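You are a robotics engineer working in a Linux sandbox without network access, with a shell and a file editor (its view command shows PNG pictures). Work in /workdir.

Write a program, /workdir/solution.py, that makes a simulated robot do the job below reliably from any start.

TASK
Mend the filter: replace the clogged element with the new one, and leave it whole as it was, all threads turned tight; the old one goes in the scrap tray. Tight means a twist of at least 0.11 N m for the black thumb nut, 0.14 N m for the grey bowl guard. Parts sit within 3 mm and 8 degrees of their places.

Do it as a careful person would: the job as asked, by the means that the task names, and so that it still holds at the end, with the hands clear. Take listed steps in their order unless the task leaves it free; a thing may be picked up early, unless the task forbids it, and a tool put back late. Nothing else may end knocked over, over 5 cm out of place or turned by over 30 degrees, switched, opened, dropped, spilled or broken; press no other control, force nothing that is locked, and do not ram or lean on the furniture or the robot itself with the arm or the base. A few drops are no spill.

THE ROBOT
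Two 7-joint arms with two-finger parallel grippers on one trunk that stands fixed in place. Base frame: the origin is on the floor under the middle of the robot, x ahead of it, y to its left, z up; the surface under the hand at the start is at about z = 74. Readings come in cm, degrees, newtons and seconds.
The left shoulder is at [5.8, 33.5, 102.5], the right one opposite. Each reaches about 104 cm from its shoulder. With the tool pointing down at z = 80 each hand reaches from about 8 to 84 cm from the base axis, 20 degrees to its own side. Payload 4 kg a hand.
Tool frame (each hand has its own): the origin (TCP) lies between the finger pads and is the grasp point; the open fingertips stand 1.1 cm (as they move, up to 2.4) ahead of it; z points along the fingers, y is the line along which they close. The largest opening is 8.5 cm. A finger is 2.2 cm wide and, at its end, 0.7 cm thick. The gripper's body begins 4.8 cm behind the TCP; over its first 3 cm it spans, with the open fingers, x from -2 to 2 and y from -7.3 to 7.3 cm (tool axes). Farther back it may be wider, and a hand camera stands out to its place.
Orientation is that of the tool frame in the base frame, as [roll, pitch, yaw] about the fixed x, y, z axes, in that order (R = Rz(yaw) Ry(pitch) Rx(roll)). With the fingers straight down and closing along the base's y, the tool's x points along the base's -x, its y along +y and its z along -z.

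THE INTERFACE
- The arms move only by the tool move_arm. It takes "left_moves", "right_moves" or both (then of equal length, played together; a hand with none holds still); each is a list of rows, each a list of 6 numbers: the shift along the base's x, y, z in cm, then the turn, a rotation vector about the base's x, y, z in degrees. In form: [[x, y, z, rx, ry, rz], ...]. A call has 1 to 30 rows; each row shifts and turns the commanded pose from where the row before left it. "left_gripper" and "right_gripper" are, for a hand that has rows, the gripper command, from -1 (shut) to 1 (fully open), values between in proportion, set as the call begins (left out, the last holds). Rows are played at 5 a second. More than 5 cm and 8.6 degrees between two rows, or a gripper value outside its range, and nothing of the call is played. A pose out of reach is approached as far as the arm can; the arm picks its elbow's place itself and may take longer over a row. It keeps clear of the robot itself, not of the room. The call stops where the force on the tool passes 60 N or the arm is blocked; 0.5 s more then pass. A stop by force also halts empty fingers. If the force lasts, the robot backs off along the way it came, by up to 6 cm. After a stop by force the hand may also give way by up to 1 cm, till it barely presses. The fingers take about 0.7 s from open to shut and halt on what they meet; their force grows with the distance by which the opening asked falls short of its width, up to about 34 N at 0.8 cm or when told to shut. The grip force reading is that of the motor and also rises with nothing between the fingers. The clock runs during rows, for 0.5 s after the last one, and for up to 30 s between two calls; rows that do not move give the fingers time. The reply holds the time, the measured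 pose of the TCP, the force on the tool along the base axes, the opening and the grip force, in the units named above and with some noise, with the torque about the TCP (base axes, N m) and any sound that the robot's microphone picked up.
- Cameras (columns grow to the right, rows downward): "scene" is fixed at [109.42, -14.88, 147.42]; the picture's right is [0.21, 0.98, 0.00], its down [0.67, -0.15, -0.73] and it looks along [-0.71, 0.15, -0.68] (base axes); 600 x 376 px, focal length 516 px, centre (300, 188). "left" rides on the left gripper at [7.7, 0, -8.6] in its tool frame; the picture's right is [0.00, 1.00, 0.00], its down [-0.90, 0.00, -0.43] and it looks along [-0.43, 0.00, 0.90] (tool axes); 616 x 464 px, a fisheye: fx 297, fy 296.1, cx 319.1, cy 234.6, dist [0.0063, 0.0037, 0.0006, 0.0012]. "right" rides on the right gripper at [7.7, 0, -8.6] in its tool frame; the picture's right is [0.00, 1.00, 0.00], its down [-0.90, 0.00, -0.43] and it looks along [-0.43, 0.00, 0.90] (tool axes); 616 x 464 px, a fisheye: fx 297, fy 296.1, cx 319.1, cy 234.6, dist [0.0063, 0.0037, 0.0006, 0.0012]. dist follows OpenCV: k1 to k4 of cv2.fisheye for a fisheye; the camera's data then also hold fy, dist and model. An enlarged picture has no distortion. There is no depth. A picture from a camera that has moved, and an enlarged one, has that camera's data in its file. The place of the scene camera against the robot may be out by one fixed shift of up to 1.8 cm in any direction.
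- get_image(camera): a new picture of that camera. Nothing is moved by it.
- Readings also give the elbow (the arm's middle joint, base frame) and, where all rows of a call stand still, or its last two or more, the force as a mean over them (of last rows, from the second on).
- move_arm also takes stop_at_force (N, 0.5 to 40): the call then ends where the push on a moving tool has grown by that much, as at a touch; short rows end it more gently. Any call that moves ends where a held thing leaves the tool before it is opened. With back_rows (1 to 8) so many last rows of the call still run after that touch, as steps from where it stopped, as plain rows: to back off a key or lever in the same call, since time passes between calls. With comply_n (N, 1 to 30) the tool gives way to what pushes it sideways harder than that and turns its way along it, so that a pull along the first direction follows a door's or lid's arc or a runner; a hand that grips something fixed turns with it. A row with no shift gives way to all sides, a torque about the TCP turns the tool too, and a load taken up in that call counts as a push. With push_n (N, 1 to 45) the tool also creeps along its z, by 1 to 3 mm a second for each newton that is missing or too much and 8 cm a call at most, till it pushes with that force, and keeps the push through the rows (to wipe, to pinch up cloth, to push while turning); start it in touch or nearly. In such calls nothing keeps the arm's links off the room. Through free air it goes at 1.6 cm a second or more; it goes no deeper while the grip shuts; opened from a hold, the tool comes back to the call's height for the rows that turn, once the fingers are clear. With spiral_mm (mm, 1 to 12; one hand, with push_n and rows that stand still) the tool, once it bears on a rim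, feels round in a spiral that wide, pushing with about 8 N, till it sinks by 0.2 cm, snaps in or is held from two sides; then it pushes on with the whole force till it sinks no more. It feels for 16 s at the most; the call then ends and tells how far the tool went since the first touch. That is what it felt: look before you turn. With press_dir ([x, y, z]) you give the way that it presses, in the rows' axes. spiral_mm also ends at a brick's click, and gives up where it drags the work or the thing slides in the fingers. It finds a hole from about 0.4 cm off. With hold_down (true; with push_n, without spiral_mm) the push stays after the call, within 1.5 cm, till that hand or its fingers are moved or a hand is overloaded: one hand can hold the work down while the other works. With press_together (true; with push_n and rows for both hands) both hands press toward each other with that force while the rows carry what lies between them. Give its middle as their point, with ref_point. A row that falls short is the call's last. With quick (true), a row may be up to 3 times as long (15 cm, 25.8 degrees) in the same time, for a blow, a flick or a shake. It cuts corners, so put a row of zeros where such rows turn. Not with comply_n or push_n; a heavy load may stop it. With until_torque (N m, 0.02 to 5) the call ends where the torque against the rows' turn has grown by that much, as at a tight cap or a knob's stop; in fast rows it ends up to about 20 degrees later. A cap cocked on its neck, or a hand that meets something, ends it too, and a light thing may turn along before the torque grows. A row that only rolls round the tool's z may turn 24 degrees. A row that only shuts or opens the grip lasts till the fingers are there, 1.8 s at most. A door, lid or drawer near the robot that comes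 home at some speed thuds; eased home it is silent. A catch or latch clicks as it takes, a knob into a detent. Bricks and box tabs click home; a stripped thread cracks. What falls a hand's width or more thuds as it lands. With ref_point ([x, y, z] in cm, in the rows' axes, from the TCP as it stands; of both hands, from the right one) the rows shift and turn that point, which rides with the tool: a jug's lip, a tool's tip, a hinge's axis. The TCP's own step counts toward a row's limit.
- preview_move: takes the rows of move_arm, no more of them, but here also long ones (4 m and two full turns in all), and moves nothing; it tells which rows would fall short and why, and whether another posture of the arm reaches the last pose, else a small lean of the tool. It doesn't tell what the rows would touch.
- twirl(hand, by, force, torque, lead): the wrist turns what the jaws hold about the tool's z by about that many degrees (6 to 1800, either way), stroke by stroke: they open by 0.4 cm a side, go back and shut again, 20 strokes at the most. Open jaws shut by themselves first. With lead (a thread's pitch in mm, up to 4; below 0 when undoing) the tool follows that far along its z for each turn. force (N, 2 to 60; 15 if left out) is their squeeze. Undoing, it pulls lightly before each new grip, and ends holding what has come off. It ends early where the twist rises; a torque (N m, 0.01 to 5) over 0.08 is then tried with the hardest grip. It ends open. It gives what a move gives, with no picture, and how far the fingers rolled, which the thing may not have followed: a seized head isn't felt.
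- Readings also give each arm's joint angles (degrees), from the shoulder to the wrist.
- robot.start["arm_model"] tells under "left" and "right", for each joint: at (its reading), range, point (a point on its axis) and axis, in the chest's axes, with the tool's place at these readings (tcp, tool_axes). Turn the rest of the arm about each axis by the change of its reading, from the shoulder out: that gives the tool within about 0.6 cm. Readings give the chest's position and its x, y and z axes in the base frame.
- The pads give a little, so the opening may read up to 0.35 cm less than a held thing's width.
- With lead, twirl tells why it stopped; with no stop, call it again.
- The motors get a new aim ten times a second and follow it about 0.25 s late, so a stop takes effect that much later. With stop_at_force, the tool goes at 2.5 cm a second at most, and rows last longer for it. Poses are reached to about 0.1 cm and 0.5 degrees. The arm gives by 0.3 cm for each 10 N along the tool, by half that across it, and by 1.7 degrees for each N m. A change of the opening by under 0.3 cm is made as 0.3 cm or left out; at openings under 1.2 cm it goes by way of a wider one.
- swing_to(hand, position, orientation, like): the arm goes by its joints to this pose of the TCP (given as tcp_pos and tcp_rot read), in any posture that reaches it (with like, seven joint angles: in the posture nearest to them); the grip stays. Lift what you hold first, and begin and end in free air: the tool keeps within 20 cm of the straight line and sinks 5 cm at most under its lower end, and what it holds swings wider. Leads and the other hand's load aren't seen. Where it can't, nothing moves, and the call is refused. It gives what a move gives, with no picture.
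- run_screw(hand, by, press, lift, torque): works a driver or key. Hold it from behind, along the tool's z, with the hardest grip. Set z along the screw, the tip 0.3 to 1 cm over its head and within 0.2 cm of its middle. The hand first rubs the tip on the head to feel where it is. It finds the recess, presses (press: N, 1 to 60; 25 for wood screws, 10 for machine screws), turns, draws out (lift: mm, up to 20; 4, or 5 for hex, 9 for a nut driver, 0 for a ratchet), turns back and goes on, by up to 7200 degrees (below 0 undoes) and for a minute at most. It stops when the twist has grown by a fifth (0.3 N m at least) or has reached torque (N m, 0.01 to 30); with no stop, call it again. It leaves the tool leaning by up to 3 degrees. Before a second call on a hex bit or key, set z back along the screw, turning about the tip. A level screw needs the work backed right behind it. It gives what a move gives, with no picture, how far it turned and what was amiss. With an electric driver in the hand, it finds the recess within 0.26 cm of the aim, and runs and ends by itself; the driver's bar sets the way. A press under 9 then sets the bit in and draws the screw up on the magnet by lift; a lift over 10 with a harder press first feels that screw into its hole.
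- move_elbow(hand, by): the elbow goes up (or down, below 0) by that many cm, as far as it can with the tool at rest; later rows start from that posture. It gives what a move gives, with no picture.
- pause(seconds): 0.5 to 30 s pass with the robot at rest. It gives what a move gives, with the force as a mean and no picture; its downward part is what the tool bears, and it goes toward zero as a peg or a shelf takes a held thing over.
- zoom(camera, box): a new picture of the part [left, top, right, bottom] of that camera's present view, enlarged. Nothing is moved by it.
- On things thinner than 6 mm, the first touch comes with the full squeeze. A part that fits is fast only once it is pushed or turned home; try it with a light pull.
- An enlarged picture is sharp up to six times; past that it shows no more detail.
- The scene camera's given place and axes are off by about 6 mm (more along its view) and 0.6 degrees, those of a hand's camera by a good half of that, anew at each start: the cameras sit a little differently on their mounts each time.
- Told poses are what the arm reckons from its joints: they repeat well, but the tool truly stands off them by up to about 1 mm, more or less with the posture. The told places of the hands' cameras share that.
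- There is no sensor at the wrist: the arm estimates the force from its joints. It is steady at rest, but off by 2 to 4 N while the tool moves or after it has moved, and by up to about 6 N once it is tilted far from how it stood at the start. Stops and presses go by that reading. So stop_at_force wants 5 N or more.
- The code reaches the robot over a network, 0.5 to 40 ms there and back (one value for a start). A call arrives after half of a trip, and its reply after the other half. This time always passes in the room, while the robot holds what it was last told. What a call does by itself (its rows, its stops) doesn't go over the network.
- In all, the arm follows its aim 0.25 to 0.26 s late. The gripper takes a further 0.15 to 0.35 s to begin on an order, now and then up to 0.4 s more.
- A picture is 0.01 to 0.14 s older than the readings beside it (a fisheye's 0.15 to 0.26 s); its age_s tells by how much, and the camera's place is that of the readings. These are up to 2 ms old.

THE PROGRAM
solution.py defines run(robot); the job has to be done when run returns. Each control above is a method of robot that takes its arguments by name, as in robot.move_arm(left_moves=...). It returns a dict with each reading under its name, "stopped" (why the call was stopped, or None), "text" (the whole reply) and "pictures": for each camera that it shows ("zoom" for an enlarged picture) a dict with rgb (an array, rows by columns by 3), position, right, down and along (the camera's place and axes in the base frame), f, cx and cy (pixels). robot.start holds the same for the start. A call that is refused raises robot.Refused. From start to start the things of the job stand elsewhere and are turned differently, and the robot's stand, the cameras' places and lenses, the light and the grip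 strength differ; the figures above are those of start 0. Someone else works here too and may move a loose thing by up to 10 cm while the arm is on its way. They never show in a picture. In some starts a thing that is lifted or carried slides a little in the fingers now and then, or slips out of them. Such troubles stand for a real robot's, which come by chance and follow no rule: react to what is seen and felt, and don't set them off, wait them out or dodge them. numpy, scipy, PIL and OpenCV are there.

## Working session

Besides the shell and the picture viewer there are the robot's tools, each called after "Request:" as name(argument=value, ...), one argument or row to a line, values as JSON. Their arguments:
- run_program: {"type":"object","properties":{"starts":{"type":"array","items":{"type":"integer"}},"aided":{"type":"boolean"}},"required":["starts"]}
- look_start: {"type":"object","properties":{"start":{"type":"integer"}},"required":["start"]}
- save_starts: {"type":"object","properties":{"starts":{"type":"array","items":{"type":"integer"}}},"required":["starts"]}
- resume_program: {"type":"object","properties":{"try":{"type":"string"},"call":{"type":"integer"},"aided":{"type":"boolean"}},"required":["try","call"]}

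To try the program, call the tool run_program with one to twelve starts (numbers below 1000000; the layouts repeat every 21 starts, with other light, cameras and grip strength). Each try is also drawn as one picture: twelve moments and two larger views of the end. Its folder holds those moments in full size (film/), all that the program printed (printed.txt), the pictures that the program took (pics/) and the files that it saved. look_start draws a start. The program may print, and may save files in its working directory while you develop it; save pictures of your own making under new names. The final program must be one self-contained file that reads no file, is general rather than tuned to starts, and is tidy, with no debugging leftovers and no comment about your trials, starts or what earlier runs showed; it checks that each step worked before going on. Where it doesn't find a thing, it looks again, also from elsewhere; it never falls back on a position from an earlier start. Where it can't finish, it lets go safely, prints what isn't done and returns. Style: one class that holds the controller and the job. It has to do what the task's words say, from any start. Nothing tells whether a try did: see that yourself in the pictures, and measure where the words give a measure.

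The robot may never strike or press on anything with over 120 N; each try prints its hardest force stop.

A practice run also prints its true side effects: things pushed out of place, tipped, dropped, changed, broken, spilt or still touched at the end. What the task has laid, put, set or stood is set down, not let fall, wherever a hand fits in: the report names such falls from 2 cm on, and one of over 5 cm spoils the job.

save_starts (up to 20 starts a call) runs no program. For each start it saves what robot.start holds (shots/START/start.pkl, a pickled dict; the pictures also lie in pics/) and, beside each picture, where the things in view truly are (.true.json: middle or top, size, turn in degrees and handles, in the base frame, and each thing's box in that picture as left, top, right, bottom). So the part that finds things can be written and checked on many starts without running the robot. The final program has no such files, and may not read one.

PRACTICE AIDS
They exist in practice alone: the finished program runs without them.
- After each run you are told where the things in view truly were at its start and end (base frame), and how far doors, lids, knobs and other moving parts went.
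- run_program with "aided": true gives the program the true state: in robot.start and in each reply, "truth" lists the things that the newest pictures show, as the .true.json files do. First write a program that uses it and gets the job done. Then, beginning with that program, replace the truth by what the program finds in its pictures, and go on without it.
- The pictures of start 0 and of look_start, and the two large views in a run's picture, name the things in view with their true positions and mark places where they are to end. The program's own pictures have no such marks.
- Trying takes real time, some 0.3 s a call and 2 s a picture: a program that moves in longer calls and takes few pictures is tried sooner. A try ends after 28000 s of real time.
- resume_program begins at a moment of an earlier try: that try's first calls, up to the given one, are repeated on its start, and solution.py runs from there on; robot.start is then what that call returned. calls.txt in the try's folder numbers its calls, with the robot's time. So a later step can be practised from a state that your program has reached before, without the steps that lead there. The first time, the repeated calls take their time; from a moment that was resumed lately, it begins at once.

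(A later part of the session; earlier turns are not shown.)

```bash
cd /workdir && ls dev && wc -l dev/main.py && sed -n 1,330p dev/main.py
```

```text
aided.py
base.py
cal.pkl
col.py
data.py
ds.py
e1.py
e2.py
e3.py
e4.py
e5.py
e6.py
e7.py
e8.py
e9.py
ed.py
geo.py
lie.py
log.py
main.py
main_019.py
main_020.py
main_022.py
mock.py
mont.py
pick.py
show.sh
t1.py
t10.py
t11.py
t12.py
t13.py
t14.py
t15.py
t16.py
t2.py
t3.py
t4.py
t5.py
t6.py
t7.py
t8.py
t9.py
vis.py
x1.py
x2.py
x3.py
x4.py
1023 dev/main.py
"""Replaces the clogged element of an air filter, using the right arm and its hand camera.

Lengths are in cm and angles in degrees, in the base frame. A part's place is the middle
of its foot. The hand's posture is a yaw and a tilt about the closing line, which thus
stays level. Parts are found by the circular edges of their tops.
"""
from collections import namedtuple
from contextlib import suppress
from functools import partial

import cv2
import numpy as np
from scipy import ndimage
from scipy.optimize import least_squares
from scipy.spatial.transform import Rotation

UP = np.array([0.0, 0.0, 1.0])
STILL = [0.0] * 6

# body: (radius, from, to) of the cylinders that it is made of; width: between the fingers;
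# grip: height of the TCP over the foot; seat: height of the foot over the bench when fitted;
# over: height of what it is fitted over; rings: (radius, height) of its top's edges, holes with
# a radius below 0; face: radii of the top between which it has the colour given by red (level)
# and blue (share of red); thread: (pitch, turns, torque to aim at).
Part = namedtuple('Part', 'name radius height body width grip seat over rings face red blue thread')
GUARD = Part('bowl guard', 2.8, 7.8, ((2.8, 0, 1.4), (2.38, 1.4, 7.8)), 4.76, 6.8, 4.76, 13.4,
             ((2.38, 7.8), (-1.14, 7.8)), (1.4, 2.1), (35, 235), (0.35, 1.25), (0.2, 2, 0.24))
COVER = Part('filter cover', 2.0, 8.8, ((2.0, 0, 7.6), (0.43, 7.6, 8.8)), 3.96, 6.6, 4.6, 11.1,
             ((1.955, 7.6), (0.43, 8.8)), (0.9, 1.7), (70, 256), (0.2, 0.95), None)
NUT = Part('thumb nut', 1.15, 1.2, ((1.13, 0, 1.2),), 2.24, 2.55, 9.9, 10.8,
           ((1.11, 1.21),), (0.45, 0.9), (0, 160), (0.3, 1.4), (0.1, 6, 0.18))
BAFFLE = Part('baffle', 1.55, 0.9, ((1.55, 0, 0.9),), 3.05, 2.5, 9.0, 10.8,
              ((1.55, 0.84),), (0.6, 1.3), (10, 220), (0.92, 5.0), None)
NEW = Part('new element', 1.25, 3.2, ((1.23, 0, 3.2),), 2.46, 3.4, 5.8, 10.8,
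           ((1.218, 3.2), (-0.852, 3.2)), (0.9, 1.18), (110, 256), (0.48, 1.2), None)
OLD = NEW._replace(name='clogged element', red=(30, 240), blue=(0.2, 0.62))

NOMINAL_BENCH = 74.0
TRAY_SIDES, TRAY_FLOOR, TRAY_HEIGHT = (9.7, 11.7), 0.4, 2.8
FINGER_REACH = 2.4      # from the TCP to the tips of nearly shut fingers
FINGER_WIDTH = 2.2
WRIST_LENGTH = 31.0     # from the wrist's middle to the TCP
ARM_REACH = 72.3        # from the shoulder to the wrist's middle
YAW_RANGE = 135         # either way from the arm's heading
TURNS = range(-YAW_RANGE, YAW_RANGE + 1, 15)
SIDE_TURNS = (45, 60, 75, 90, 105, 120)     # those at which the hand can lie nearly level
STROKE = 245            # one turn of the wrist on a thread
TRAVEL_HEIGHT = 17.0    # of the empty hand over the bench
LOOK_HEIGHT = 4.5       # of the TCP over a part for a close look
SEATED = 0.3
ATTEMPTS = 8
MAP_CELLS, MAP_STEP = 76, 0.5
SURVEY_POINTS = ((46, -11), (48, -1), (44, 12), (46, -26), (34, -6))


def tool_axes(yaw, tilt):
    """The tool frame with its x toward yaw and the fingers tilted that way from straight down."""
    return Rotation.from_euler('ZXY', [yaw, 180, tilt], degrees=True).as_matrix()


def is_unwieldy(tilt):
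    return not -12 < tilt < 45


def at(point, height):
    return np.array([point[0], point[1], height], float)


def level(bearing):
    return np.array([np.cos(np.radians(bearing)), np.sin(np.radians(bearing)), 0])


def apart(a, b):
    """The level distance between points, or arrays of points."""
    return np.linalg.norm(np.asarray(a)[..., :2] - np.asarray(b)[..., :2], axis=-1)


def project(pic, points):
    """Pixel coordinates of points in a pinhole or fisheye picture."""
    rays = points - pic['position']
    x, y, z = rays @ pic['right'], rays @ pic['down'], rays @ pic['along']
    if pic.get('model') == 'fisheye':
        side = np.hypot(x, y) + 1e-9
        angle = np.arctan2(side, z)
        gain = angle * np.polyval([*pic['dist'][::-1], 1], angle ** 2) / side
    else:
        gain = 1 / z
    return pic['cx'] + pic['f'] * gain * x, pic['cy'] + pic.get('fy', pic['f']) * gain * y


def sample(pic, points):
    """The colours that a picture shows at a 2-D array of points."""
    columns, rows = (np.float32(c - 0.5) for c in project(pic, points))
    return cv2.remap(np.float32(pic['rgb']), columns, rows, cv2.INTER_LINEAR)


def grid(centre, cells, step):
    """A level square of points, reaching so many cells from its centre."""
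    x, y = np.mgrid[-cells:cells + 1, -cells:cells + 1] * step
    return centre + np.stack([x, y, np.zeros_like(x)], -1)


def edge_field(plan, noise):
    """Edges as cosine and sine of twice their normal's angle, of length 1 where they are clear."""
    gx, gy = np.gradient(cv2.GaussianBlur(np.log(plan + 20), (0, 0), 0.8), axis=(0, 1))
    energy = (gx * gx + gy * gy).sum(-1) + noise ** 2
    return np.dstack([(gx * gx - gy * gy).sum(-1) / energy, (2 * gx * gy).sum(-1) / energy])


def has_colour(part, colour):
    red, blue = colour[..., 0], colour[..., 2] / (colour[..., 0] + 1)
    return (part.red[0] <= red) & (red <= part.red[1]) & (part.blue[0] <= blue) & (blue <= part.blue[1])


def ring_scores(pic, part, centre, cells, step, scale=1.0):
    """How well (up to 1) the part, standing at each point of a grid, fits in edges and colour."""
    margin = int(part.radius * scale / step) + 3
    x, y = np.mgrid[-margin:margin + 1, -margin:margin + 1]
    distance, twice = np.hypot(x, y) * step / scale, 2 * np.arctan2(y, x)
    plans = [sample(pic, grid(centre + h * UP, cells + margin, step)) for _, h in part.rings]
    scores = 0
    for (radius, _), plan in zip(part.rings, plans):
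        band = np.exp(-((distance - abs(radius)) / step) ** 2)
        template = np.dstack([band * np.cos(twice), band * np.sin(twice)]) / band.sum()
        scores += cv2.matchTemplate(np.float32(edge_field(plan, 0.04)), np.float32(template), cv2.TM_CCORR)
    face = np.float32((distance >= part.face[0]) & (distance <= part.face[1]))
    colour = cv2.filter2D(plans[0], -1, face / face.sum())[margin:-margin, margin:-margin]
    return scores / len(part.rings) * has_colour(part, colour)


def outline(part, eyes):
    """The outline of a part lying along x, as each eye sees it on the level of the part's axis.

    Yields its pieces as complex numbers from the part's middle, one row for each eye.
    """
    x, y, z = eyes.T[..., None]
    facing = np.arctan2(y, z)
    pieces = [(radius, np.linspace(low, high, int(8 * (high - low) / part.height) + 3) - part.height / 2,
               facing + sign * np.arccos(radius / np.hypot(y, z)))
              for radius, low, high in part.body for sign in (-1, 1)]
    for radius, end in ((part.body[0][0], -part.height / 2), (part.body[-1][0], part.height / 2)):
        pieces.append((radius, end, facing + np.pi * (x / end > 1) + np.linspace(-1.2, 1.2, 7)))
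    for radius, along, angle in pieces:
        gain = z / (z - radius * np.cos(angle))
        yield x + (along - x) * gain + 1j * (y + (radius * np.sin(angle) - y) * gain)


def match_lying(pic, part, middles, bearings, step, noise=0.04):
    """The score (up to 1), middle and bearing of the lying pose that fits the edges best."""
    centre = (middles.min(0) + middles.max(0)) / 2
    cells = int((abs(middles - centre).max() + part.height + part.radius) / step)
    plan = sample(pic, grid(centre, cells, step))
    edges = edge_field(plan, noise) @ [1, -1j]
    offsets = (middles - centre) @ [[1], [1j], [0]]
    colours = cv2.blur(plan, [int(min(2 * part.radius, part.height) / step / 2)] * 2)
    coloured = has_colour(part, colours[tuple(np.int32((middles - centre).T[:2] / step + cells + 0.5))])
    matches = []
    for bearing in bearings:
        fits = []
        for piece in outline(part, Rotation.from_euler('z', -bearing, degrees=True).apply(pic['position'] - middles)):
            piece = (offsets + piece * np.exp(1j * np.radians(bearing))) / step
            run, spots = np.diff(piece), (piece[:, 1:] + piece[:, :-1]) / 2
            index = tuple(np.clip(np.int32(c + cells + 0.5), 0, 2 * cells) for c in (spots.real, spots.imag))
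            fits.append(-(edges[index] * run / run.conj()).real)
        matches.append((*best_of(np.hstack(fits).mean(1) * coloured, middles), bearing))
    return max(matches, key=lambda match: match[0])


def best_of(scores, points):
    index = np.unravel_index(scores.argmax(), scores.shape)
    return scores[index], points[index]


def fit_rings(pic, part, foot, scale):
    """Refines a part's place and apparent scale; also gives the share of its outline that fits."""
    away = foot - pic['position']
    angles = np.arctan2(away[1], away[0]) + np.linspace(-1.85, 1.85, 75)
    outward = np.stack([np.cos(angles), np.sin(angles), 0 * angles], -1)
    across = np.linspace(-0.3, 0.3, 61)
    change = np.array([0, 0, scale - 1.0])
    for window in (0.22, 0.1, 0.05):
        terms, shifts, weights = [], [], []
        for radius, height in part.rings:
            term = np.c_[outward[:, :2], np.full(len(angles), radius)]
            radii = radius + (term @ change)[:, None] + across
            profile = np.log(sample(pic, foot + height * UP + outward[:, None] * radii[..., None]) + 20)
            slope = np.linalg.norm(np.gradient(cv2.GaussianBlur(profile, (9, 1), 1.5), axis=1), axis=-1)
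            edge = np.arange(len(angles)), (slope * np.exp(-0.5 * (across / window) ** 2)).argmax(1)
            terms.append(term)
            shifts.append(radii[edge] - radius)
            weights.append(slope[edge] / (slope[edge] + 0.01))
        terms, shifts, weights = map(np.concatenate, (terms, shifts, weights))
        for tolerance in window / np.array([1, 2, 3, 3]):
            weighted = terms.T * weights / (1 + ((shifts - terms @ change) / tolerance) ** 2) ** 2
            change = np.linalg.solve(weighted @ terms + 1e-3 * np.eye(3), weighted @ shifts)
    support = np.mean(weights * (abs(shifts - terms @ change) < 0.03))
    return foot + at(change, 0), 1 + change[2], support


def locate(pic, part, near, reach=1.8):
    """The place of a part that stands near a point, its distance taken from its size; or None."""
    step = 0.08
    cells = int(reach / step)
    points = grid(near, cells, step)
    matches = [(*best_of(ring_scores(pic, part, near, cells, step, scale), points), scale)
               for scale in (0.92, 0.96, 1.0, 1.04, 1.08)]
    score, foot, scale = max(matches, key=lambda match: match[0])
    if score < 0.55:
        return None
    foot, scale, support = fit_rings(pic, part, foot, scale)
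    if support < 0.4:
        return None
    top = part.rings[0][1] * UP
    return pic['position'] + (foot + top - pic['position']) / scale - top


def is_red(plan):
    red, green, blue = np.moveaxis(plan, -1, 0)
    return (green - blue < 0.29 * (red - blue)) & (blue < 0.6 * red) & (red > 60)


def turn_between(before, after):
    return Rotation.from_matrix(after @ before.T).as_rotvec(degrees=True)


def hand_spheres(opening):
    """The hand, its camera and the wrist as rows of x, y, z and radius in the tool frame."""
    side = opening / 2
    fingers = [[0, sign * y, z, radius] for sign in (-1, 1) for y, z, radius in (
        (side + 0.2, 1.4, 1.0), (side + 0.7, -0.5, 1.3), (side + 1.4, -3, 1.6), (3.4 + side / 2, -6, 2))]
    return np.array(fingers + [[0, 0, -8.5, 4], [7.7, 0, -9.8, 2.6], [0, 0, -13, 4.5],
                               [0, 0, -20, 6.5], [0, 0, -30, 6]])


class FilterMender:
    """The arm's controller and the job. A step that goes wrong raises RuntimeError."""

    def __init__(self, robot):
        self.robot = robot
        self.state = robot.start
        self.shoulder = (np.array(self.state['chest position'])
                         + np.array(self.state['arm_model']['right']['point'][1]) @ self.state['chest axes'])
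        self.adopt_pose()
        camera = self.state['pictures']['right']
        self.lens = dict(camera, position=(camera['position'] - self.tcp) @ self.axes,
                         **{k: camera[k] @ self.axes for k in ('right', 'down', 'along')})
        self.lens_turn = np.zeros(3)
        self.bench = NOMINAL_BENCH
        self.axis = None            # the point of the bench under the filter's middle
        self.tray = None            # the point of the bench under the tray's middle
        self.tray_rim = None
        self.cells = self.room = self.ground = self.fixtures = None
        self.places = {}            # where each loose part was last known to be
        self.fitted = [OLD, BAFFLE, NUT, COVER, GUARD]
        self.mistakes = []          # sightings that a close look disproved
        self.bumps = []             # columns where the fingers met something
        self.held = None
        self.girth = 0.0            # of the held part between the fingers
        self.hold = np.zeros(3)     # the point on which the held part is to rest, in the tool frame
        self.hold_tilt = 0.0        # the hand's tilt at which it rests on that point

    # ---- Arm ----

    @property
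    def tcp(self):
        return np.array(self.state['right_tcp_pos'], float)

    @property
    def axes(self):
        return Rotation.from_euler('xyz', self.state['right_tcp_rot'], degrees=True).as_matrix()

    @property
    def foot(self):
        return self.tcp + self.axes @ self.hold

    def heading(self, point):
        return np.degrees(np.arctan2(point[1] - self.shoulder[1], point[0] - self.shoulder[0]))

    def handy_yaw(self, point):
        """The yaw nearest to the present one that the wrist can take at a point."""
        return np.clip(self.yaw, self.heading(point) - YAW_RANGE, self.heading(point) + YAW_RANGE)

    def reaches(self, point, yaw, tilt):
        wrist = point - WRIST_LENGTH * tool_axes(yaw, tilt)[:, 2]
        return np.linalg.norm(wrist - self.shoulder) < ARM_REACH

    def adopt_pose(self):
        """Takes the measured pose as the commanded one, as the robot does after a stop."""
        self.aim, self.aim_axes = self.tcp, self.axes
        closing = self.axes[:, 1]
        yaw = np.degrees(np.arctan2(closing[0], -closing[1]))
        rough = self.heading(self.tcp) + self.state['right_joint angles'][6]
        self.yaw = rough + (yaw - rough + 180) % 360 - 180
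        self.tilt = np.degrees(np.arcsin(self.axes[2, 0]))

    def play(self, rows, **options):
        """Plays rows on the right arm; True if they ended early at a touch that was asked for."""
        stopped = None
        while rows and not stopped:
            batch, rows = np.array(rows[:30], float), rows[30:]
            self.state = self.robot.move_arm(right_moves=batch.tolist(), **options)
            stopped = self.state['stopped']
            for row in batch:
                self.aim = self.aim + row[:3]
                self.aim_axes = Rotation.from_rotvec(row[3:], degrees=True).as_matrix() @ self.aim_axes
        short = (np.linalg.norm(self.aim - self.tcp) > 1.5
                 or np.linalg.norm(turn_between(self.axes, self.aim_axes)) > 5)
        if stopped or short or 'push_n' in options:
            self.adopt_pose()
        if self.held and (self.state['right_grip_width'] < self.girth - 0.5 or 'left the tool' in (stopped or '')):
            self.places[self.held], self.held = at(self.foot, self.bench), None
            raise RuntimeError('it slipped out of the fingers')
        if 'push_n' not in options and (stopped and 'stop_at_force' not in options or short and not stopped):
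            raise RuntimeError(stopped or 'the hand does not get to its place')
        return bool(stopped)

    def rows_through(self, poses, step, turn):
        """Rows of at most so many cm and degrees that lead through poses of x, y, z, yaw and tilt."""
        askew = turn_between(tool_axes(self.yaw, self.tilt), self.aim_axes)
        lead = int(np.linalg.norm(askew) / turn + 0.9)
        path = [np.r_[self.aim, self.yaw, self.tilt]] * (lead + 1)
        for pose in poses:
            change = pose - path[-1]
            count = int(max(np.linalg.norm(change[:3]) / step, abs(change[3:]).sum() / turn)) + 1
            path += list(np.linspace(path[-1], pose, count + 1)[1:])
        frames = [Rotation.from_rotvec(askew * max(1 - index / max(lead, 1), 0), degrees=True).as_matrix()
                  @ tool_axes(*pose[3:]) for index, pose in enumerate(path)]
        return np.c_[np.diff(path, axis=0)[:, :3], list(map(turn_between, frames, frames[1:]))].tolist()

    def follow(self, poses, step=3.0, rest=0, **options):
```

```bash
cd /workdir && sed -n 330,700p dev/main.py
```

```text
    def follow(self, poses, step=3.0, rest=0, **options):
        rows = self.rows_through(poses, step, 7.5)
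        self.yaw, self.tilt = poses[-1][3:]
        return self.play(rows + [STILL] * rest, **options)

    def move(self, point, yaw=None, tilt=None, **options):
        """Takes the TCP along a straight line, the hand turning evenly on the way."""
        pose = [*point, self.yaw if yaw is None else yaw, self.tilt if tilt is None else tilt]
        return self.follow([np.array(pose)], **options)

    def settle(self, point, yaw=None, tilt=None):
        """Works off the small difference between the measured pose and the one wanted."""
        self.yaw = self.yaw if yaw is None else yaw
        self.tilt = self.tilt if tilt is None else tilt
        wanted = tool_axes(self.yaw, self.tilt)
        for _ in range(3):
            shift, turn = point - self.tcp, turn_between(self.axes, wanted)
            if np.linalg.norm(shift) < 0.05 and np.linalg.norm(turn[:2]) < 0.3:
                break
            if np.linalg.norm(shift) > 1.5 or np.linalg.norm(turn) > 8:
                raise RuntimeError('the hand does not get to its place')
            self.play([[*shift, *turn]])
            self.aim, self.aim_axes = point, wanted

    def roll(self, angle, rise=0.0):
        """Turns the upright hand about its own axis, anticlockwise from above."""
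        count = int(abs(angle) / 23.5) + 1
        self.yaw += angle
        self.play([[0, 0, rise / count, 0, 0, angle / count]] * count)

    def open_to(self, opening):
        self.play([STILL], right_gripper=float(np.clip(opening / 4.25 - 1, -1, 1)))

    def close_on(self, width):
        self.open_to(0)
        if abs(self.state['right_grip_width'] - width) > 0.3:
            raise RuntimeError('it is not between the fingers')

    def hand_for(self, foot, yaw, tilt):
        """Where the TCP has to be for the held part to stand at foot."""
        return foot - tool_axes(yaw, tilt) @ self.hold

    def safe_height(self):
        """The height of the TCP at which hand and load clear everything on the bench."""
        return self.bench + (self.held.over + 1.3 + np.linalg.norm(self.hold) if self.held else TRAVEL_HEIGHT)

    def rise(self):
        if self.safe_height() > self.tcp[2] + 0.2:
            self.move(at(self.aim, self.safe_height()), step=1.5)

    def carrying_height(self, pose, columns):
        """The height of the TCP at which hand and load just clear what is under them."""
        axes, hand = tool_axes(*pose[3:]), hand_spheres(self.girth)
        size = max(self.held.radius, self.held.height / 2)
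        centres = np.vstack([hand[:, :3] @ axes.T, axes @ self.hold + size * UP])
        radii = np.r_[hand[:, 3], size][:, None]
        under = apart(centres[:, None] + pose[:3], columns) < radii + columns[:, 2] + 1.5
        return self.bench + 1.3 + np.max(np.maximum(columns[:, 3] * under, TRAY_HEIGHT) + radii - centres[:, 2:])

    def route(self, point, yaw, tilt, spacing):
        """The poses that lead over everything to a pose, unwieldy tilts being left off on the way."""
        start, end = np.r_[self.aim, self.yaw, self.tilt], np.r_[point, yaw, tilt]
        if apart(start, end) < 1 and abs(end - start)[3:].sum() < 10:
            return [np.r_[end[:2], max(start[2], end[2]), end[3:]], end]
        way = np.linspace(*([*pose[:4], 0 if is_unwieldy(pose[4]) else pose[4]] for pose in (start, end)),
                          int(apart(start, end) / spacing) + 2)
        way[:, 2] = np.maximum(way[:, 2], self.safe_height())
        if self.held and self.tilt == way[0, 4] and tilt == way[-1, 4]:
            columns = self.obstacles(but=self.held)
            heights = ndimage.maximum_filter1d([self.carrying_height(pose, columns) for pose in way], 3)
            way[:, 2] = np.min([np.maximum.accumulate(heights), np.maximum.accumulate(heights[::-1])[::-1],
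                                way[:, 2]], axis=0)
        count = int(max(way[0, 2] - start[2], 0) / spacing * (2 if self.held else 1)) + 2
        lift = np.linspace(start, np.r_[start[:2], max(start[2], way[0, 2]), start[3:]], count)[1:]
        return [*lift, *way, *[np.r_[way[-1, :4], tilt]] * is_unwieldy(tilt), end]

    def travel(self, point, yaw, tilt=0.0):
        self.follow(self.route(point, yaw, tilt, 2.99), rest=2)

    def can_travel(self, point, yaw, tilt):
        """Asks the robot whether its joints allow the way to a pose."""
        rows = self.rows_through(self.route(point, yaw, tilt, 12), 30, 45)
        return 'fall short' not in self.robot.preview_move(right_moves=rows)['text']

    def approach(self, point, yaw, tilt, slack=0.0):
        """Lowers the open hand round a part; a touch within slack of the end is taken for the ground."""
        if self.move(point, yaw, tilt, step=0.8, stop_at_force=9):
            if self.tcp[2] > point[2] + slack or not slack:
                self.bumps += [[*(self.tcp + self.axes @ tip[:3])[:2], 0.2, self.tcp[2] - self.bench]
                               for tip in hand_spheres(self.state['right_grip_width'])[[0, 4]]]
                raise RuntimeError('the fingers met something')
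            point = at(point, self.tcp[2] + 0.2)
        self.settle(point)

    def sink(self, foot, yaw, tilt):
        """Lowers the held part toward foot until it is borne; gives the height left over."""
        self.move(self.hand_for(foot - 0.9 * UP, yaw, tilt), yaw, tilt, step=0.5, stop_at_force=6)
        return self.foot[2] - foot[2]

    def release(self):
        part, self.held = self.held, None
        self.places[part] = self.foot
        self.open_to(self.girth + 1.6)

    # ---- Looking ----

    def picture(self, around=None, radius=0.0):
        """The hand camera's view, whole or enlarged round a point, with its calibrated pose."""
        if around is None:
            pic = self.robot.get_image(camera='right')['pictures']['right']
        else:
            point = (around - self.tcp) @ self.axes
            half = max(40, self.lens['f'] * radius / np.linalg.norm(point - self.lens['position']))
            size = np.array(self.lens['rgb'].shape[1::-1])
            middle = np.clip(project(self.lens, point), half, size - half)
            box = [int(v) for v in (*middle - half, *middle + half)]
            pic = self.robot.zoom(camera='right', box=box)['pictures']['zoom']
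        turn = Rotation.from_rotvec(self.axes @ self.lens_turn).as_matrix()
        return dict(pic, position=self.tcp + self.axes @ self.lens['position'],
                    **{k: turn @ pic[k] for k in ('right', 'down', 'along')})

    def measure(self, part, near):
        """The place of a part from an enlarged picture taken where the hand is; or None."""
        return locate(self.picture(near + part.rings[0][1] * UP, part.radius + 1.6), part, near)

    def sight_line(self, part, foot):
        """The line of sight to a part's top, per cm of height: along it, a measure is least sure."""
        ray = foot + part.rings[0][1] * UP - self.tcp - self.axes @ self.lens['position']
        return ray / ray[2]

    def onto_level(self, part, foot, height):
        """Moves a measured place to the height at which the part stands, if it is close to that."""
        if abs(foot[2] - height) > SEATED:
            return foot
        return foot + self.sight_line(part, foot) * (height - foot[2])

    def seat(self, part):
        return self.axis + part.seat * UP

    def find_on_filter(self, part):
        """The place of a part on the filter, seated or caught higher up; or None."""
        point = self.seat(part) + (part.height + LOOK_HEIGHT) * UP
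        self.open_to(part.width + 2)
        self.travel(point, self.handy_yaw(point))
        for gap in np.arange(0.3, part.over - part.seat, 2.0):
            foot = self.measure(part, self.seat(part) + gap * UP)
            if foot is None or apart(foot, self.axis) > 0.7 or foot[2] < self.seat(part)[2] - 0.5:
                continue
            if not part.thread:
                return self.onto_level(part, foot, self.seat(part)[2])
            line = self.sight_line(part, foot)
            return foot + line * ((self.axis - foot)[:2] @ line[:2]) / (line[:2] @ line[:2])
        return None

    def find_filter(self):
        """Finds the guard's top where two views agree on it; gives the views."""
        centre, cells, step = np.array([55, -5, self.bench + GUARD.seat]), 280, 0.12
        views, scores = [], []
        for point in SURVEY_POINTS:
            with suppress(RuntimeError):
                self.move(at(point, self.bench + 34), 175, -10, rest=2)
            views.append(self.picture())
            scores.append(ndimage.maximum_filter(ring_scores(views[-1], GUARD, centre, cells, step), 9))
            if len(views) > 1:
                agreed = ndimage.uniform_filter(np.sort(scores, axis=0)[-2], 5)
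                score, foot = best_of(agreed, grid(centre, cells, step))
                if score > 0.5:
                    self.axis = at(foot, self.bench)
                    return views
        raise RuntimeError('the filter was not found')

    def calibrate(self):
        """Fixes the filter's axis, the bench's height and the camera's mount; gives the views.

        The camera circles the guard's top, so that the errors of its mount turn with the hand.
        """
        views, sightings = [], []
        heading, top = self.heading(self.axis), GUARD.height * UP
        self.move(at(self.axis, self.bench + 21), heading + YAW_RANGE, 0)
        for turn, height in ((135, 20), (45, 16.5), (-45, 20), (-135, 16.5)):
            self.move(at(self.axis, self.bench + height), heading + turn, rest=2)
            views.append(self.picture())
            foot = self.measure(GUARD, self.seat(GUARD))
            if foot is not None:
                sightings.append((self.tcp, self.axes, (foot + top - self.tcp) @ self.axes))
        if len(sightings) < 3:
            raise RuntimeError('the guard could not be measured')

        def misfit(guess, height):
            shift, turn, xy = np.split(guess, [3, 6])
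            terms = [shift / 0.4, turn / 0.007]
            for tcp, axes, seen in sightings:
                mount = self.lens['position']
                ray = axes @ Rotation.from_rotvec(turn).apply(seen - mount)
                miss = tcp + axes @ (mount + shift) + ray - at(xy, height)
                along = miss @ ray / (ray @ ray) * ray
                terms.append((miss - along) / 0.02 + along / 0.08)
            return np.concatenate(terms)

        def solve():
            height = self.seat(GUARD)[2] + GUARD.height
            return least_squares(misfit, np.r_[np.zeros(6), self.axis[:2]], args=(height,)).x

        self.feel_bench_height(solve()[6:])
        shift, self.lens_turn, xy = np.split(solve(), [3, 6])
        self.lens['position'] = self.lens['position'] + shift
        self.axis = at(xy, self.bench)
        return views

    def feel_bench_height(self, xy):
        """Touches the guard's top with both fingertips, either side of the cover's nipple."""
        tips = GUARD.seat + GUARD.height + FINGER_REACH - 0.07
        self.open_to(3.0)
        self.move(at(xy, self.aim[2]))
        if not self.move(at(xy, self.bench + tips - 2), step=0.3, stop_at_force=6):
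            raise RuntimeError('the guard was not felt')
        self.bench = self.tcp[2] - tips
        self.rise()

    def find_tray(self, views, near):
        """Notes the middle and the rim of the red tray; False if no view shows it whole."""
        points = grid(at(near, self.bench + TRAY_HEIGHT), MAP_CELLS, MAP_STEP)
        found = []
        for view in views:
            labels, count = ndimage.label(ndimage.binary_opening(is_red(sample(view, points))))
            if count:
                patch = points[labels == np.bincount(labels.ravel())[1:].argmax() + 1]
                box = cv2.minAreaRect(np.float32(patch[:, :2]))
                found.append((abs(np.sort(box[1]) - TRAY_SIDES).sum(), box))
        misfit, box = min(found, default=(np.inf, None))
        if misfit > 4:
            return False
        corners = cv2.boxPoints(box)
        self.tray = at(box[0], self.bench)
        self.tray_rim = np.linspace(corners, np.roll(corners, 1, axis=0), 12).reshape(-1, 2)
        return True

    def map_bench(self, views):
        """Marks as free what is yellowish like bare bench in any view, and guesses the height of the rest.

        What is pale is the leaflet, which leans back from its lower edge; what is dark is the floor.
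        """
        self.cells = grid(self.axis, MAP_CELLS, MAP_STEP)
        radius = apart(self.cells, self.axis)
        plans = np.array([sample(view, self.cells) for view in views])
        orange, pale = (np.max([plan / (np.percentile(plan[radius < 20], 80) + 1) for plan in shade], axis=0)
                        for shade in (plans[..., 1] - plans[..., 2], plans[..., 1]))
        free = ndimage.binary_opening(ndimage.median_filter(orange, 3) > 0.74, iterations=2)
        free |= apart(self.cells, self.places[NEW]) < 2
        self.room = ndimage.distance_transform_edt(free & (ndimage.median_filter(orange, 5) > 0.8)) * MAP_STEP
        free |= (apart(self.cells, self.tray) < 8) & (radius > 5)
        inside = ndimage.distance_transform_edt(~free) * MAP_STEP
        leaflet = ndimage.uniform_filter(np.float32(~free & (pale > 0.85)), 21) > 0.15
        heights = np.select([radius < 5, radius < 9, leaflet], [4.8, 2.0, np.minimum(2.2 * inside, 27)])
        columns = np.dstack([self.cells[..., :2], np.full_like(heights, 0.4), heights])
        self.fixtures = columns[::2, ::2][(~free & (heights > 0))[::2, ::2]]
        self.ground = (inside < 2) | (radius < 9)

    def may_hold(self, part, points):
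        """Which points are on or near bare bench and not known to hold something else."""
        possible = apart(points, self.axis) > 3 + 0.7 * part.radius
        if self.ground is not None:
            index = (points[..., :2] - self.axis[:2]) / MAP_STEP + MAP_CELLS
            possible &= ndimage.map_coordinates(self.ground, np.moveaxis(index, -1, 0), order=0)
        for other, place in self.places.items():
            if other is not part:
                possible &= apart(points, place) > other.radius + 0.3
        return possible

    def promising(self, part, points):
        """Which points may hold a part and were not looked at in vain."""
        possible = self.may_hold(part, points)
        for place in self.mistakes:
            possible &= apart(points, place) > max(part.radius, 1.5)
        return possible

    def spot(self, part, views, near):
        """The likeliest place of a part that stands on the bench within sight; or None."""
        centre, cells, step = at(near, self.bench), 250, 0.12
        points = grid(centre, cells, step)
        scores = np.max([ring_scores(view, part, centre, cells, step) for view in views], axis=0)
        score, foot = best_of(scores * self.promising(part, points), points)
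        return foot if score > (0.55 if part in (GUARD, COVER) else 0.72) else None

    def spot_lying(self, part, view, near):
        """The likeliest place of a part that lies on its side within sight; or None."""
        step = 0.25 if part.height > 5 else 0.15
        points = grid(at(near, self.bench + part.radius), int(22 / step), step)
        orange = sample(view, points) @ [0, 1, -1]
        local = ndimage.uniform_filter(orange, int(1.2 * min(part.radius, part.height / 2) / step))
        middles = points[self.promising(part, points) & (local < 0.7 * np.percentile(orange, 85))]
        if not len(middles):
            return None
        bearings = np.arange(0, 180 * len(part.body), 2 / step)
        score, middle, _ = match_lying(view, part, middles, bearings, 0.15, noise=0.02)
        return middle if score > (0.5 if part.height > 5 else 0.7) else None

    def inspect(self, part, near):
        """The middle and the axis of a part, from a look straight down on it; or None."""
        def hand_at(yaw, tilt):
            return at(near - tool_axes(yaw, tilt) @ self.lens['position'], self.bench + TRAVEL_HEIGHT)

        posture = next(self.suitable_postures(part, hand_at, self.postures(near), -0.5), None)
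        if posture is None:
            return None
        self.travel(hand_at(*posture), *posture)
        pic = self.picture(at(near, self.bench + part.radius), part.height / 2 + part.radius + 2.5)
        middles = grid(at(near, self.bench + part.radius), 20 if part.height > 5 else 13, 0.15).reshape(-1, 3)
        _, middle, bearing = match_lying(pic, part, middles, np.arange(0, 360, 5), 0.12)
        middles = grid(middle, 6, 0.04).reshape(-1, 3)
        lying, middle, bearing = match_lying(pic, part, middles, bearing + np.arange(-8, 9), 0.06)
        foot, standing = locate(pic, part, at(near, self.bench)), 0
        if foot is not None and -0.8 < foot[2] - self.bench < 1.8:
            standing = ring_scores(pic, part, foot, 2, 0.06).max()
        self.scores = lying, standing
        if standing > max(lying, 0.66):
            return foot + part.height / 2 * UP, UP
        return (middle, level(bearing)) if lying > (0.7 if part.height > 5 else 0.8) else None

    def guesses(self, part):
        """Yields places where a part may be: first where it was last, then what the views suggest."""
        near = self.places[part]
        if self.promising(part, near[None])[0]:
            yield near
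        for view in self.look_around(near):
            below = self.tcp
            for spot in [partial(self.spot, part, [view], below), partial(self.spot_lying, part, view, below)] * 2:
                guess = spot()
                if guess is not None:
                    yield guess
                    self.mistakes.append(guess)

    def search(self, part):
        """Finds a part that may have fallen or been moved; gives its middle and its axis."""
        self.open_to(part.width + 1.6)
        for guess in self.guesses(part):
            pose = self.inspect(part, guess)
            if pose is not None and apart(pose[0], guess) > 1.3:
                pose = self.inspect(part, pose[0])
            if pose is not None and self.may_hold(part, pose[0][None])[0]:
                self.places[part] = at(pose[0], self.bench)
                return pose
        self.mistakes = []
        raise RuntimeError('it was not found')

    def look_around(self, near):
        """Yields views of the bench, first from over a point, then from elsewhere."""
        stations = [(near, None), (near, -100), (near, 100)]
        if self.room is not None:
            open_bench = self.cells[self.room > 3]
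            for angle in np.radians([180, 270, 0, 90, 225, 315]):
                wish = self.axis[:2] + 17 * np.array([np.cos(angle), np.sin(angle)])
                stations.append((open_bench[apart(open_bench, wish).argmin()], 0))
        for point, turn in stations:
            point = at(point, self.bench + 19)
            while not self.reaches(point, 0, 0):
                point += at(self.shoulder - point, 0) * 0.02
            self.travel(point, self.handy_yaw(point) if turn is None else self.heading(point) + turn)
            yield self.picture()

    def survey(self):
        """Finds the filter, the new element and the tray, and maps the bench between them."""
        shift = (np.array([24, 33, self.bench + 42]) - self.state['left_tcp_pos']) / 12
        self.state = self.robot.move_arm(left_moves=[[*shift.tolist(), 0, 0, 5]] * 12)
        views = self.find_filter() + self.calibrate()
        more_views = self.look_around(self.axis)
        while True:
            foot = self.spot(NEW, views, self.axis)
            if foot is not None and self.find_tray(views, self.axis):
                self.places[NEW] = foot
                return self.map_bench(views)
```

```bash
cd /workdir && sed -n 700,1100p dev/main.py
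```

```text
                return self.map_bench(views)
            views.append(next(more_views, None))
            if views[-1] is None:
                raise RuntimeError('the new element or the tray was not found')

    # ---- Planning ----

    def obstacles(self, but):
        """What is on the bench, but for one part, as columns: rows of x, y, radius and height."""
        columns = [[*self.axis[:2], 2.6, 6.0], [*self.axis[:2], 0.4, 10.8]]
        columns += [[*self.axis[:2], p.radius, p.seat + p.height] for p in self.fitted if p is not but]
        columns += [[*place[:2], p.radius, p.height] for p, place in self.places.items() if p is not but]
        columns += [[*point, 0.3, TRAY_HEIGHT] for point in self.tray_rim]
        return np.vstack([self.fixtures, columns + self.bumps])

    def grip_point(self, part, foot, yaw, tilt):
        """The TCP for a grip with the ends of the fingers, which keep above the part's foot."""
        height = part.grip - 2 + 0.9 * abs(np.sin(np.radians(tilt)))
        return foot + height * UP - 2 * tool_axes(yaw, tilt)[:, 2]

    def postures(self, point, turns=TURNS, tilts=range(0, 36, 7)):
        """Postures of the hand near a point as rows of yaw, tilt and cost."""
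        return [(self.heading(point) + turn, tilt, 0.06 * tilt) for turn in turns for tilt in tilts]

    def suitable_postures(self, part, hand_at, postures, room):
        """Yields yaws and tilts, the best first, that leave so much room, the TCP being hand_at(yaw, tilt)."""
        columns = self.obstacles(but=part)
        spheres = hand_spheres(part.width + 1.6)
        rated = []
        for yaw, tilt, cost in postures:
            point = hand_at(yaw, tilt)
            centres = point + spheres[:, :3] @ tool_axes(yaw, tilt).T
            near = columns[apart(columns, centres[-3]) < 25]
            beside = np.maximum(apart(centres[:, None], near) - near[:, 2], 0)
            above = np.maximum(centres[:, None, 2] - self.bench - near[:, 3], 0)
            clearance = (np.hypot(beside, above) - spheres[:, 3:]).min(initial=2)
            carried = at(point, self.bench + part.over + part.grip + 1.3)
            if clearance > room and self.reaches(point, yaw, tilt) and self.reaches(carried, yaw, tilt):
                rated.append((cost + (0.006 if self.held else 0.001) * abs(yaw - self.yaw) - clearance, yaw, tilt))
        for _, yaw, tilt in sorted(rated)[:12]:
            if self.can_travel(hand_at(yaw, tilt), yaw, tilt):
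                yield yaw, tilt

    def best_posture(self, part, hand_at, postures):
        for posture in self.suitable_postures(part, hand_at, postures, -1.0):
            return posture
        raise RuntimeError('the hand cannot get at it')

    def free_places(self, part):
        """Yields places for a part, first those near the filter that leave room round everything."""
        tall = part.height > 5
        cost = apart(self.cells, self.axis) + 8 * np.maximum(part.radius + 3.5 - self.room, 0)
        neighbours = [(self.axis, 13 if tall else 11), (self.tray, 14 if tall else 11)]
        neighbours += [(place, 11.5 if tall or p.height > 5 else 8)
                       for p, place in self.places.items() if p is not part]
        for place, distance in neighbours:
            cost += 6 * np.maximum(distance - apart(self.cells, place), 0)
        cost[(self.room < part.radius + 1) | (apart(self.cells, self.shoulder) > 67)] = np.inf
        while np.isfinite(cost).any():
            place = best_of(-cost, self.cells)[1]
            yield place
            cost[apart(self.cells, place) < 2] = np.inf

    # ---- Handling ----

    def take_hold(self, part, foot, tilt):
        """Notes a part as held; the fingers have centred it along their closing line."""
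        self.held, self.girth = part, self.state['right_grip_width']
        self.hold, self.hold_tilt = (foot - self.tcp) @ self.axes * [1, 0, 1], tilt
        self.places.pop(part, None)
        self.mistakes = []
        if part in self.fitted:
            self.fitted.remove(part)

    def pick(self, part):
        """Finds a part on the bench and grips it upright."""
        foot = self.stand_up(part)
        yaw, tilt = self.best_posture(part, partial(self.grip_point, part, foot), self.postures(foot))
        self.travel(foot + (part.height + LOOK_HEIGHT) * UP, yaw, tilt)
        seen = self.measure(part, foot)
        if seen is None or abs(seen[2] - foot[2]) > 1:
            raise RuntimeError('it is no longer where it was seen')
        self.places[part] = seen = self.onto_level(part, seen, self.bench)
        self.move(at(self.grip_point(part, seen, yaw, tilt), self.aim[2]))
        self.approach(self.grip_point(part, seen, yaw, tilt), yaw, tilt)
        self.close_on(part.width)
        self.take_hold(part, seen, tilt)

    def set_down(self, place, yaw, tilt):
        """Sets the held part down at a place, by touch."""
        part = self.held
        self.travel(self.hand_for(place + 2.5 * UP, yaw, tilt), yaw, tilt)
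        gap = self.sink(place, yaw, tilt)
        if gap > 1.2:
            gap = self.sink(place, yaw, tilt)
        if not -0.55 < gap < 1.2:
            self.room[apart(self.cells, place) < 4] = 0
            raise RuntimeError('it did not come to rest on a level surface')
        self.release()
        self.move(at(self.aim, max(self.aim[2], place[2] + part.height) + LOOK_HEIGHT), rest=2)

    def park(self, turns=TURNS):
        """Sets the held part down at a free place of the bench."""
        for place in self.free_places(self.held):
            postures = self.postures(place, SIDE_TURNS if self.hold_tilt > 45 else turns, [self.hold_tilt])
            for posture in self.suitable_postures(self.held, partial(self.hand_for, place), postures, 1.0):
                return self.set_down(place, *posture)
        raise RuntimeError('there is no free place on the bench')

    def check_standing(self, part):
        if self.measure(part, self.places[part]) is None:
            raise RuntimeError('it is not standing where it was set down')

    def turn_over(self, part, middle, axis):
        """Stands a lying part on its foot, or else lays it where that is easier."""
        grip = middle + max(part.rings[0][1] - part.height / 2 - 1.5, 0) * axis

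        def hand_at(yaw, tilt):
            lean = np.radians(tilt)
            depth = (grip[2] - self.bench - 0.15 - FINGER_WIDTH / 2 * abs(np.sin(lean))) / np.cos(lean)
            upward = 0.4 * level(yaw) * (tilt < 0 and part.height < 5)
            return grip + upward + (min(depth, 1.4) - FINGER_REACH) * tool_axes(yaw, tilt)[:, 2]

        heading, postures = self.heading(middle), []
        for quarter in range(0, 4, 2 if part.height > 5 else 1):
            turn = (np.degrees(np.arctan2(axis[1], axis[0])) + 90 * quarter - heading + 180) % 360 - 180
            if -105 < turn < 150 and (quarter == 0 or quarter == 2 and len(part.body) == 1):
                postures += [(heading + turn, tilt, 0.03 * (tilt + 30)) for tilt in (-30, -20)]
            if -135 < turn < 150:
                postures += [(heading + turn, tilt, 1.3 + 0.02 * tilt + 0.2 * (quarter % 2)) for tilt in (0, 14, 28, 42)]
        yaw, tilt = self.best_posture(part, hand_at, postures)
        width = part.width if abs(level(yaw) @ axis) > 0.5 else part.height
        self.open_to(width + 1.6)
        self.travel(hand_at(yaw, tilt) + (2 * part.radius + 1) * UP, yaw, tilt)
        self.approach(hand_at(yaw, tilt), yaw, tilt, slack=1.0)
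        self.mistakes.append(middle)
        self.close_on(width)
        if tilt < 0:
            self.take_hold(part, middle - part.height / 2 * level(yaw), 60)
        else:
            self.take_hold(part, middle - part.radius * UP, tilt)
            self.room[apart(self.cells, middle) < 4] = 0
        self.park((-90, -75, -60, 90, 105, 120) if width == part.width else TURNS)

    def stand_up(self, part):
        """Finds a part that is off the filter and sees to it that it stands; gives its place."""
        for _ in range(5):
            middle, axis = self.search(part)
            if axis[2]:
                return middle - part.height / 2 * UP
            self.turn_over(part, middle, axis)
        raise RuntimeError('it does not come to stand')

    def unscrew(self, part, foot):
        """Turns a part anticlockwise, stroke by stroke, until a light pull lifts it."""
        pitch, turns, _ = part.thread
        point = at(self.axis, foot[2] + part.grip)
        to_go = turns * 360 if foot[2] < self.seat(part)[2] + SEATED else 0
        highest = self.seat(part)[2] + part.grip + pitch * turns + 0.05
        yaw = self.heading(point) - STROKE / 2
        self.roll(yaw - self.yaw)
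        self.approach(point, yaw, 0)
        for _ in range(int(turns * 360 / STROKE) + 5):
            self.close_on(part.width)
            rise = np.clip(highest - point[2], 0, pitch * STROKE / 360)
            self.roll(STROKE, rise)
            point, to_go = point + rise * UP, to_go - STROKE
            if to_go < 0:
                before = self.tcp[2]
                self.play([[0, 0, 0.12, 0, 0, 0]] * 3 + [STILL] * 2)
                if self.tcp[2] - before > 0.22 and self.state['right_force'][2] > -3.5:
                    return
                self.play([[0, 0, -0.12, 0, 0, 0]] * 3)
            self.open_to(part.width + 1.2)
            self.roll(-STROKE)
            self.settle(point)
        raise RuntimeError('it does not come off its thread')

    def lift_off(self, part, foot):
        """Takes a part that is at foot off the filter."""
        gap = foot[2] - self.seat(part)[2]
        if part.thread and gap < part.thread[0] * part.thread[1] + SEATED:
            self.unscrew(part, foot)
            foot = self.tcp - part.grip * UP
        else:
            self.approach(foot + part.grip * UP, self.yaw, 0)
            self.close_on(part.width)
        self.take_hold(part, foot, 0)

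    def insert(self):
        """Lowers the held part onto the filter, feeling for the way in where it catches."""
        part, tilt = self.held, self.hold_tilt
        yaw = self.yaw if tilt else self.handy_yaw(self.axis)
        rest = self.seat(part) + (part.thread[0] * part.thread[1] if part.thread else 0) * UP
        above = self.hand_for(at(rest, self.bench + part.over + 1.3), yaw, tilt)
        self.travel(above, yaw, tilt)
        self.settle(above)
        gap = self.sink(rest, yaw, tilt)
        for width in (2, 3, 4):
            if gap < 0.15:
                break
            self.play([STILL] * 2, push_n=8, spiral_mm=width, press_dir=[0, 0, -1])
            gap = self.foot[2] - rest[2]
        if gap > 0.8:
            raise RuntimeError('it does not go in')
        self.release()

    def tighten(self, part, foot):
        """Runs a part down its thread and turns it until the wrist feels the torque."""
        pitch, turns, torque = part.thread
        lowest = self.seat(part)[2] + part.grip
        angle = 360 * np.clip((foot[2] - self.seat(part)[2]) / pitch + 1, 0.5, turns) - 50
        strokes = int(angle / STROKE) + 1
        stroke = angle / strokes
        point = at(self.axis, lowest + pitch * (angle + 50) / 360)
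        yaw = self.heading(point) + STROKE / 2
        self.roll(yaw - self.yaw)
        self.approach(point, yaw, 0)
        for _ in range(strokes):
            self.close_on(part.width)
            self.roll(-stroke, -pitch * stroke / 360 - 0.08)
            point = point - pitch * stroke / 360 * UP
            self.open_to(part.width + 1.2)
            self.roll(stroke)
            self.settle(point)
        self.roll(-STROKE / 3)
        self.settle(point)
        for _ in range(4):
            self.state = self.robot.twirl(hand='right', by=360, force=30, torque=torque, lead=10 * pitch)
            self.adopt_pose()
            if 'rose to the torque' in (self.state['stopped'] or ''):
                return
            self.settle(at(self.axis, lowest), tilt=0)
        raise RuntimeError('it does not get tight')

    # ---- The job ----

    def is_at_filter(self, part):
        return part in self.fitted or apart(self.places[part], self.axis) < 7

    def get(self, part):
        """Takes a part in hand, from the filter or from the bench."""
        foot = self.find_on_filter(part) if self.is_at_filter(part) else None
        if foot is not None:
            return self.lift_off(part, foot)
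        self.places.setdefault(part, self.axis)
        self.pick(part)

    def take_off(self, part):
        self.get(part)
        self.park()
        self.check_standing(part)

    def look_for_tray(self):
        if not any(self.find_tray([view], self.tray) for view in self.look_around(self.tray)):
            raise RuntimeError('the tray was not found')

    def scrap(self, part):
        self.look_for_tray()
        self.get(part)
        place = self.tray + TRAY_FLOOR * UP
        self.set_down(place, *self.best_posture(part, partial(self.hand_for, place), self.postures(place)))
        self.check_standing(part)
        self.look_for_tray()
        if apart(self.places[part], self.tray) > 3.5:
            raise RuntimeError('it is not in the tray')

    def put_on(self, part):
        """Fits a part, tightens it if it has a thread, and looks that it is seated."""
        slack = SEATED + (part.thread[0] * part.thread[1] if part.thread else 0)
        foot = self.find_on_filter(part) if self.is_at_filter(part) else None
        if foot is None or foot[2] > self.seat(part)[2] + slack:
            if foot is None:
                self.pick(part)
            else:
                self.lift_off(part, foot)
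            self.insert()
            foot = self.find_on_filter(part)
        if part.thread and foot is not None and foot[2] < self.seat(part)[2] + slack:
            self.tighten(part, foot)
            foot = self.find_on_filter(part)
        if foot is None or abs(foot[2] - self.seat(part)[2]) > SEATED:
            raise RuntimeError('it is not seated')
        self.places.pop(part)
        self.fitted.append(part)

    def get_clear(self):
        """Sets down whatever is held and takes the open hand up and away."""
        for _ in range(3):
            try:
                if self.held:
                    self.park()
                if self.state['right_grip_width'] < 7.5:
                    self.open_to(self.state['right_grip_width'] + 2)
                return self.rise()
            except (RuntimeError, self.robot.Refused) as trouble:
                print(f'While getting clear: {trouble}.')

    def persist(self, step, part):
        for _ in range(ATTEMPTS):
            try:
                return step(part)
            except (RuntimeError, self.robot.Refused) as trouble:
                print(f'The {part.name}: {trouble}.')
                self.get_clear()
        raise RuntimeError(f'gave up on the {part.name}')

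    def run(self):
        steps = [('take off', self.take_off, part) for part in (GUARD, COVER, NUT, BAFFLE)]
        steps += [('scrap', self.scrap, OLD)]
        steps += [('fit', self.put_on, part) for part in (NEW, BAFFLE, NUT, COVER, GUARD)]
        try:
            self.survey()
            while steps:
                self.persist(*steps[0][1:])
                steps.pop(0)
            print('Done: the new element is in, the threads are tight, the old element is in the tray.')
        except (RuntimeError, self.robot.Refused) as trouble:
            print(f'Stopped: {trouble}. Not done:', ', '.join(f'{s[0]} the {s[2].name}' for s in steps))
        self.get_clear()


def run(robot):
    FilterMender(robot).run()
```

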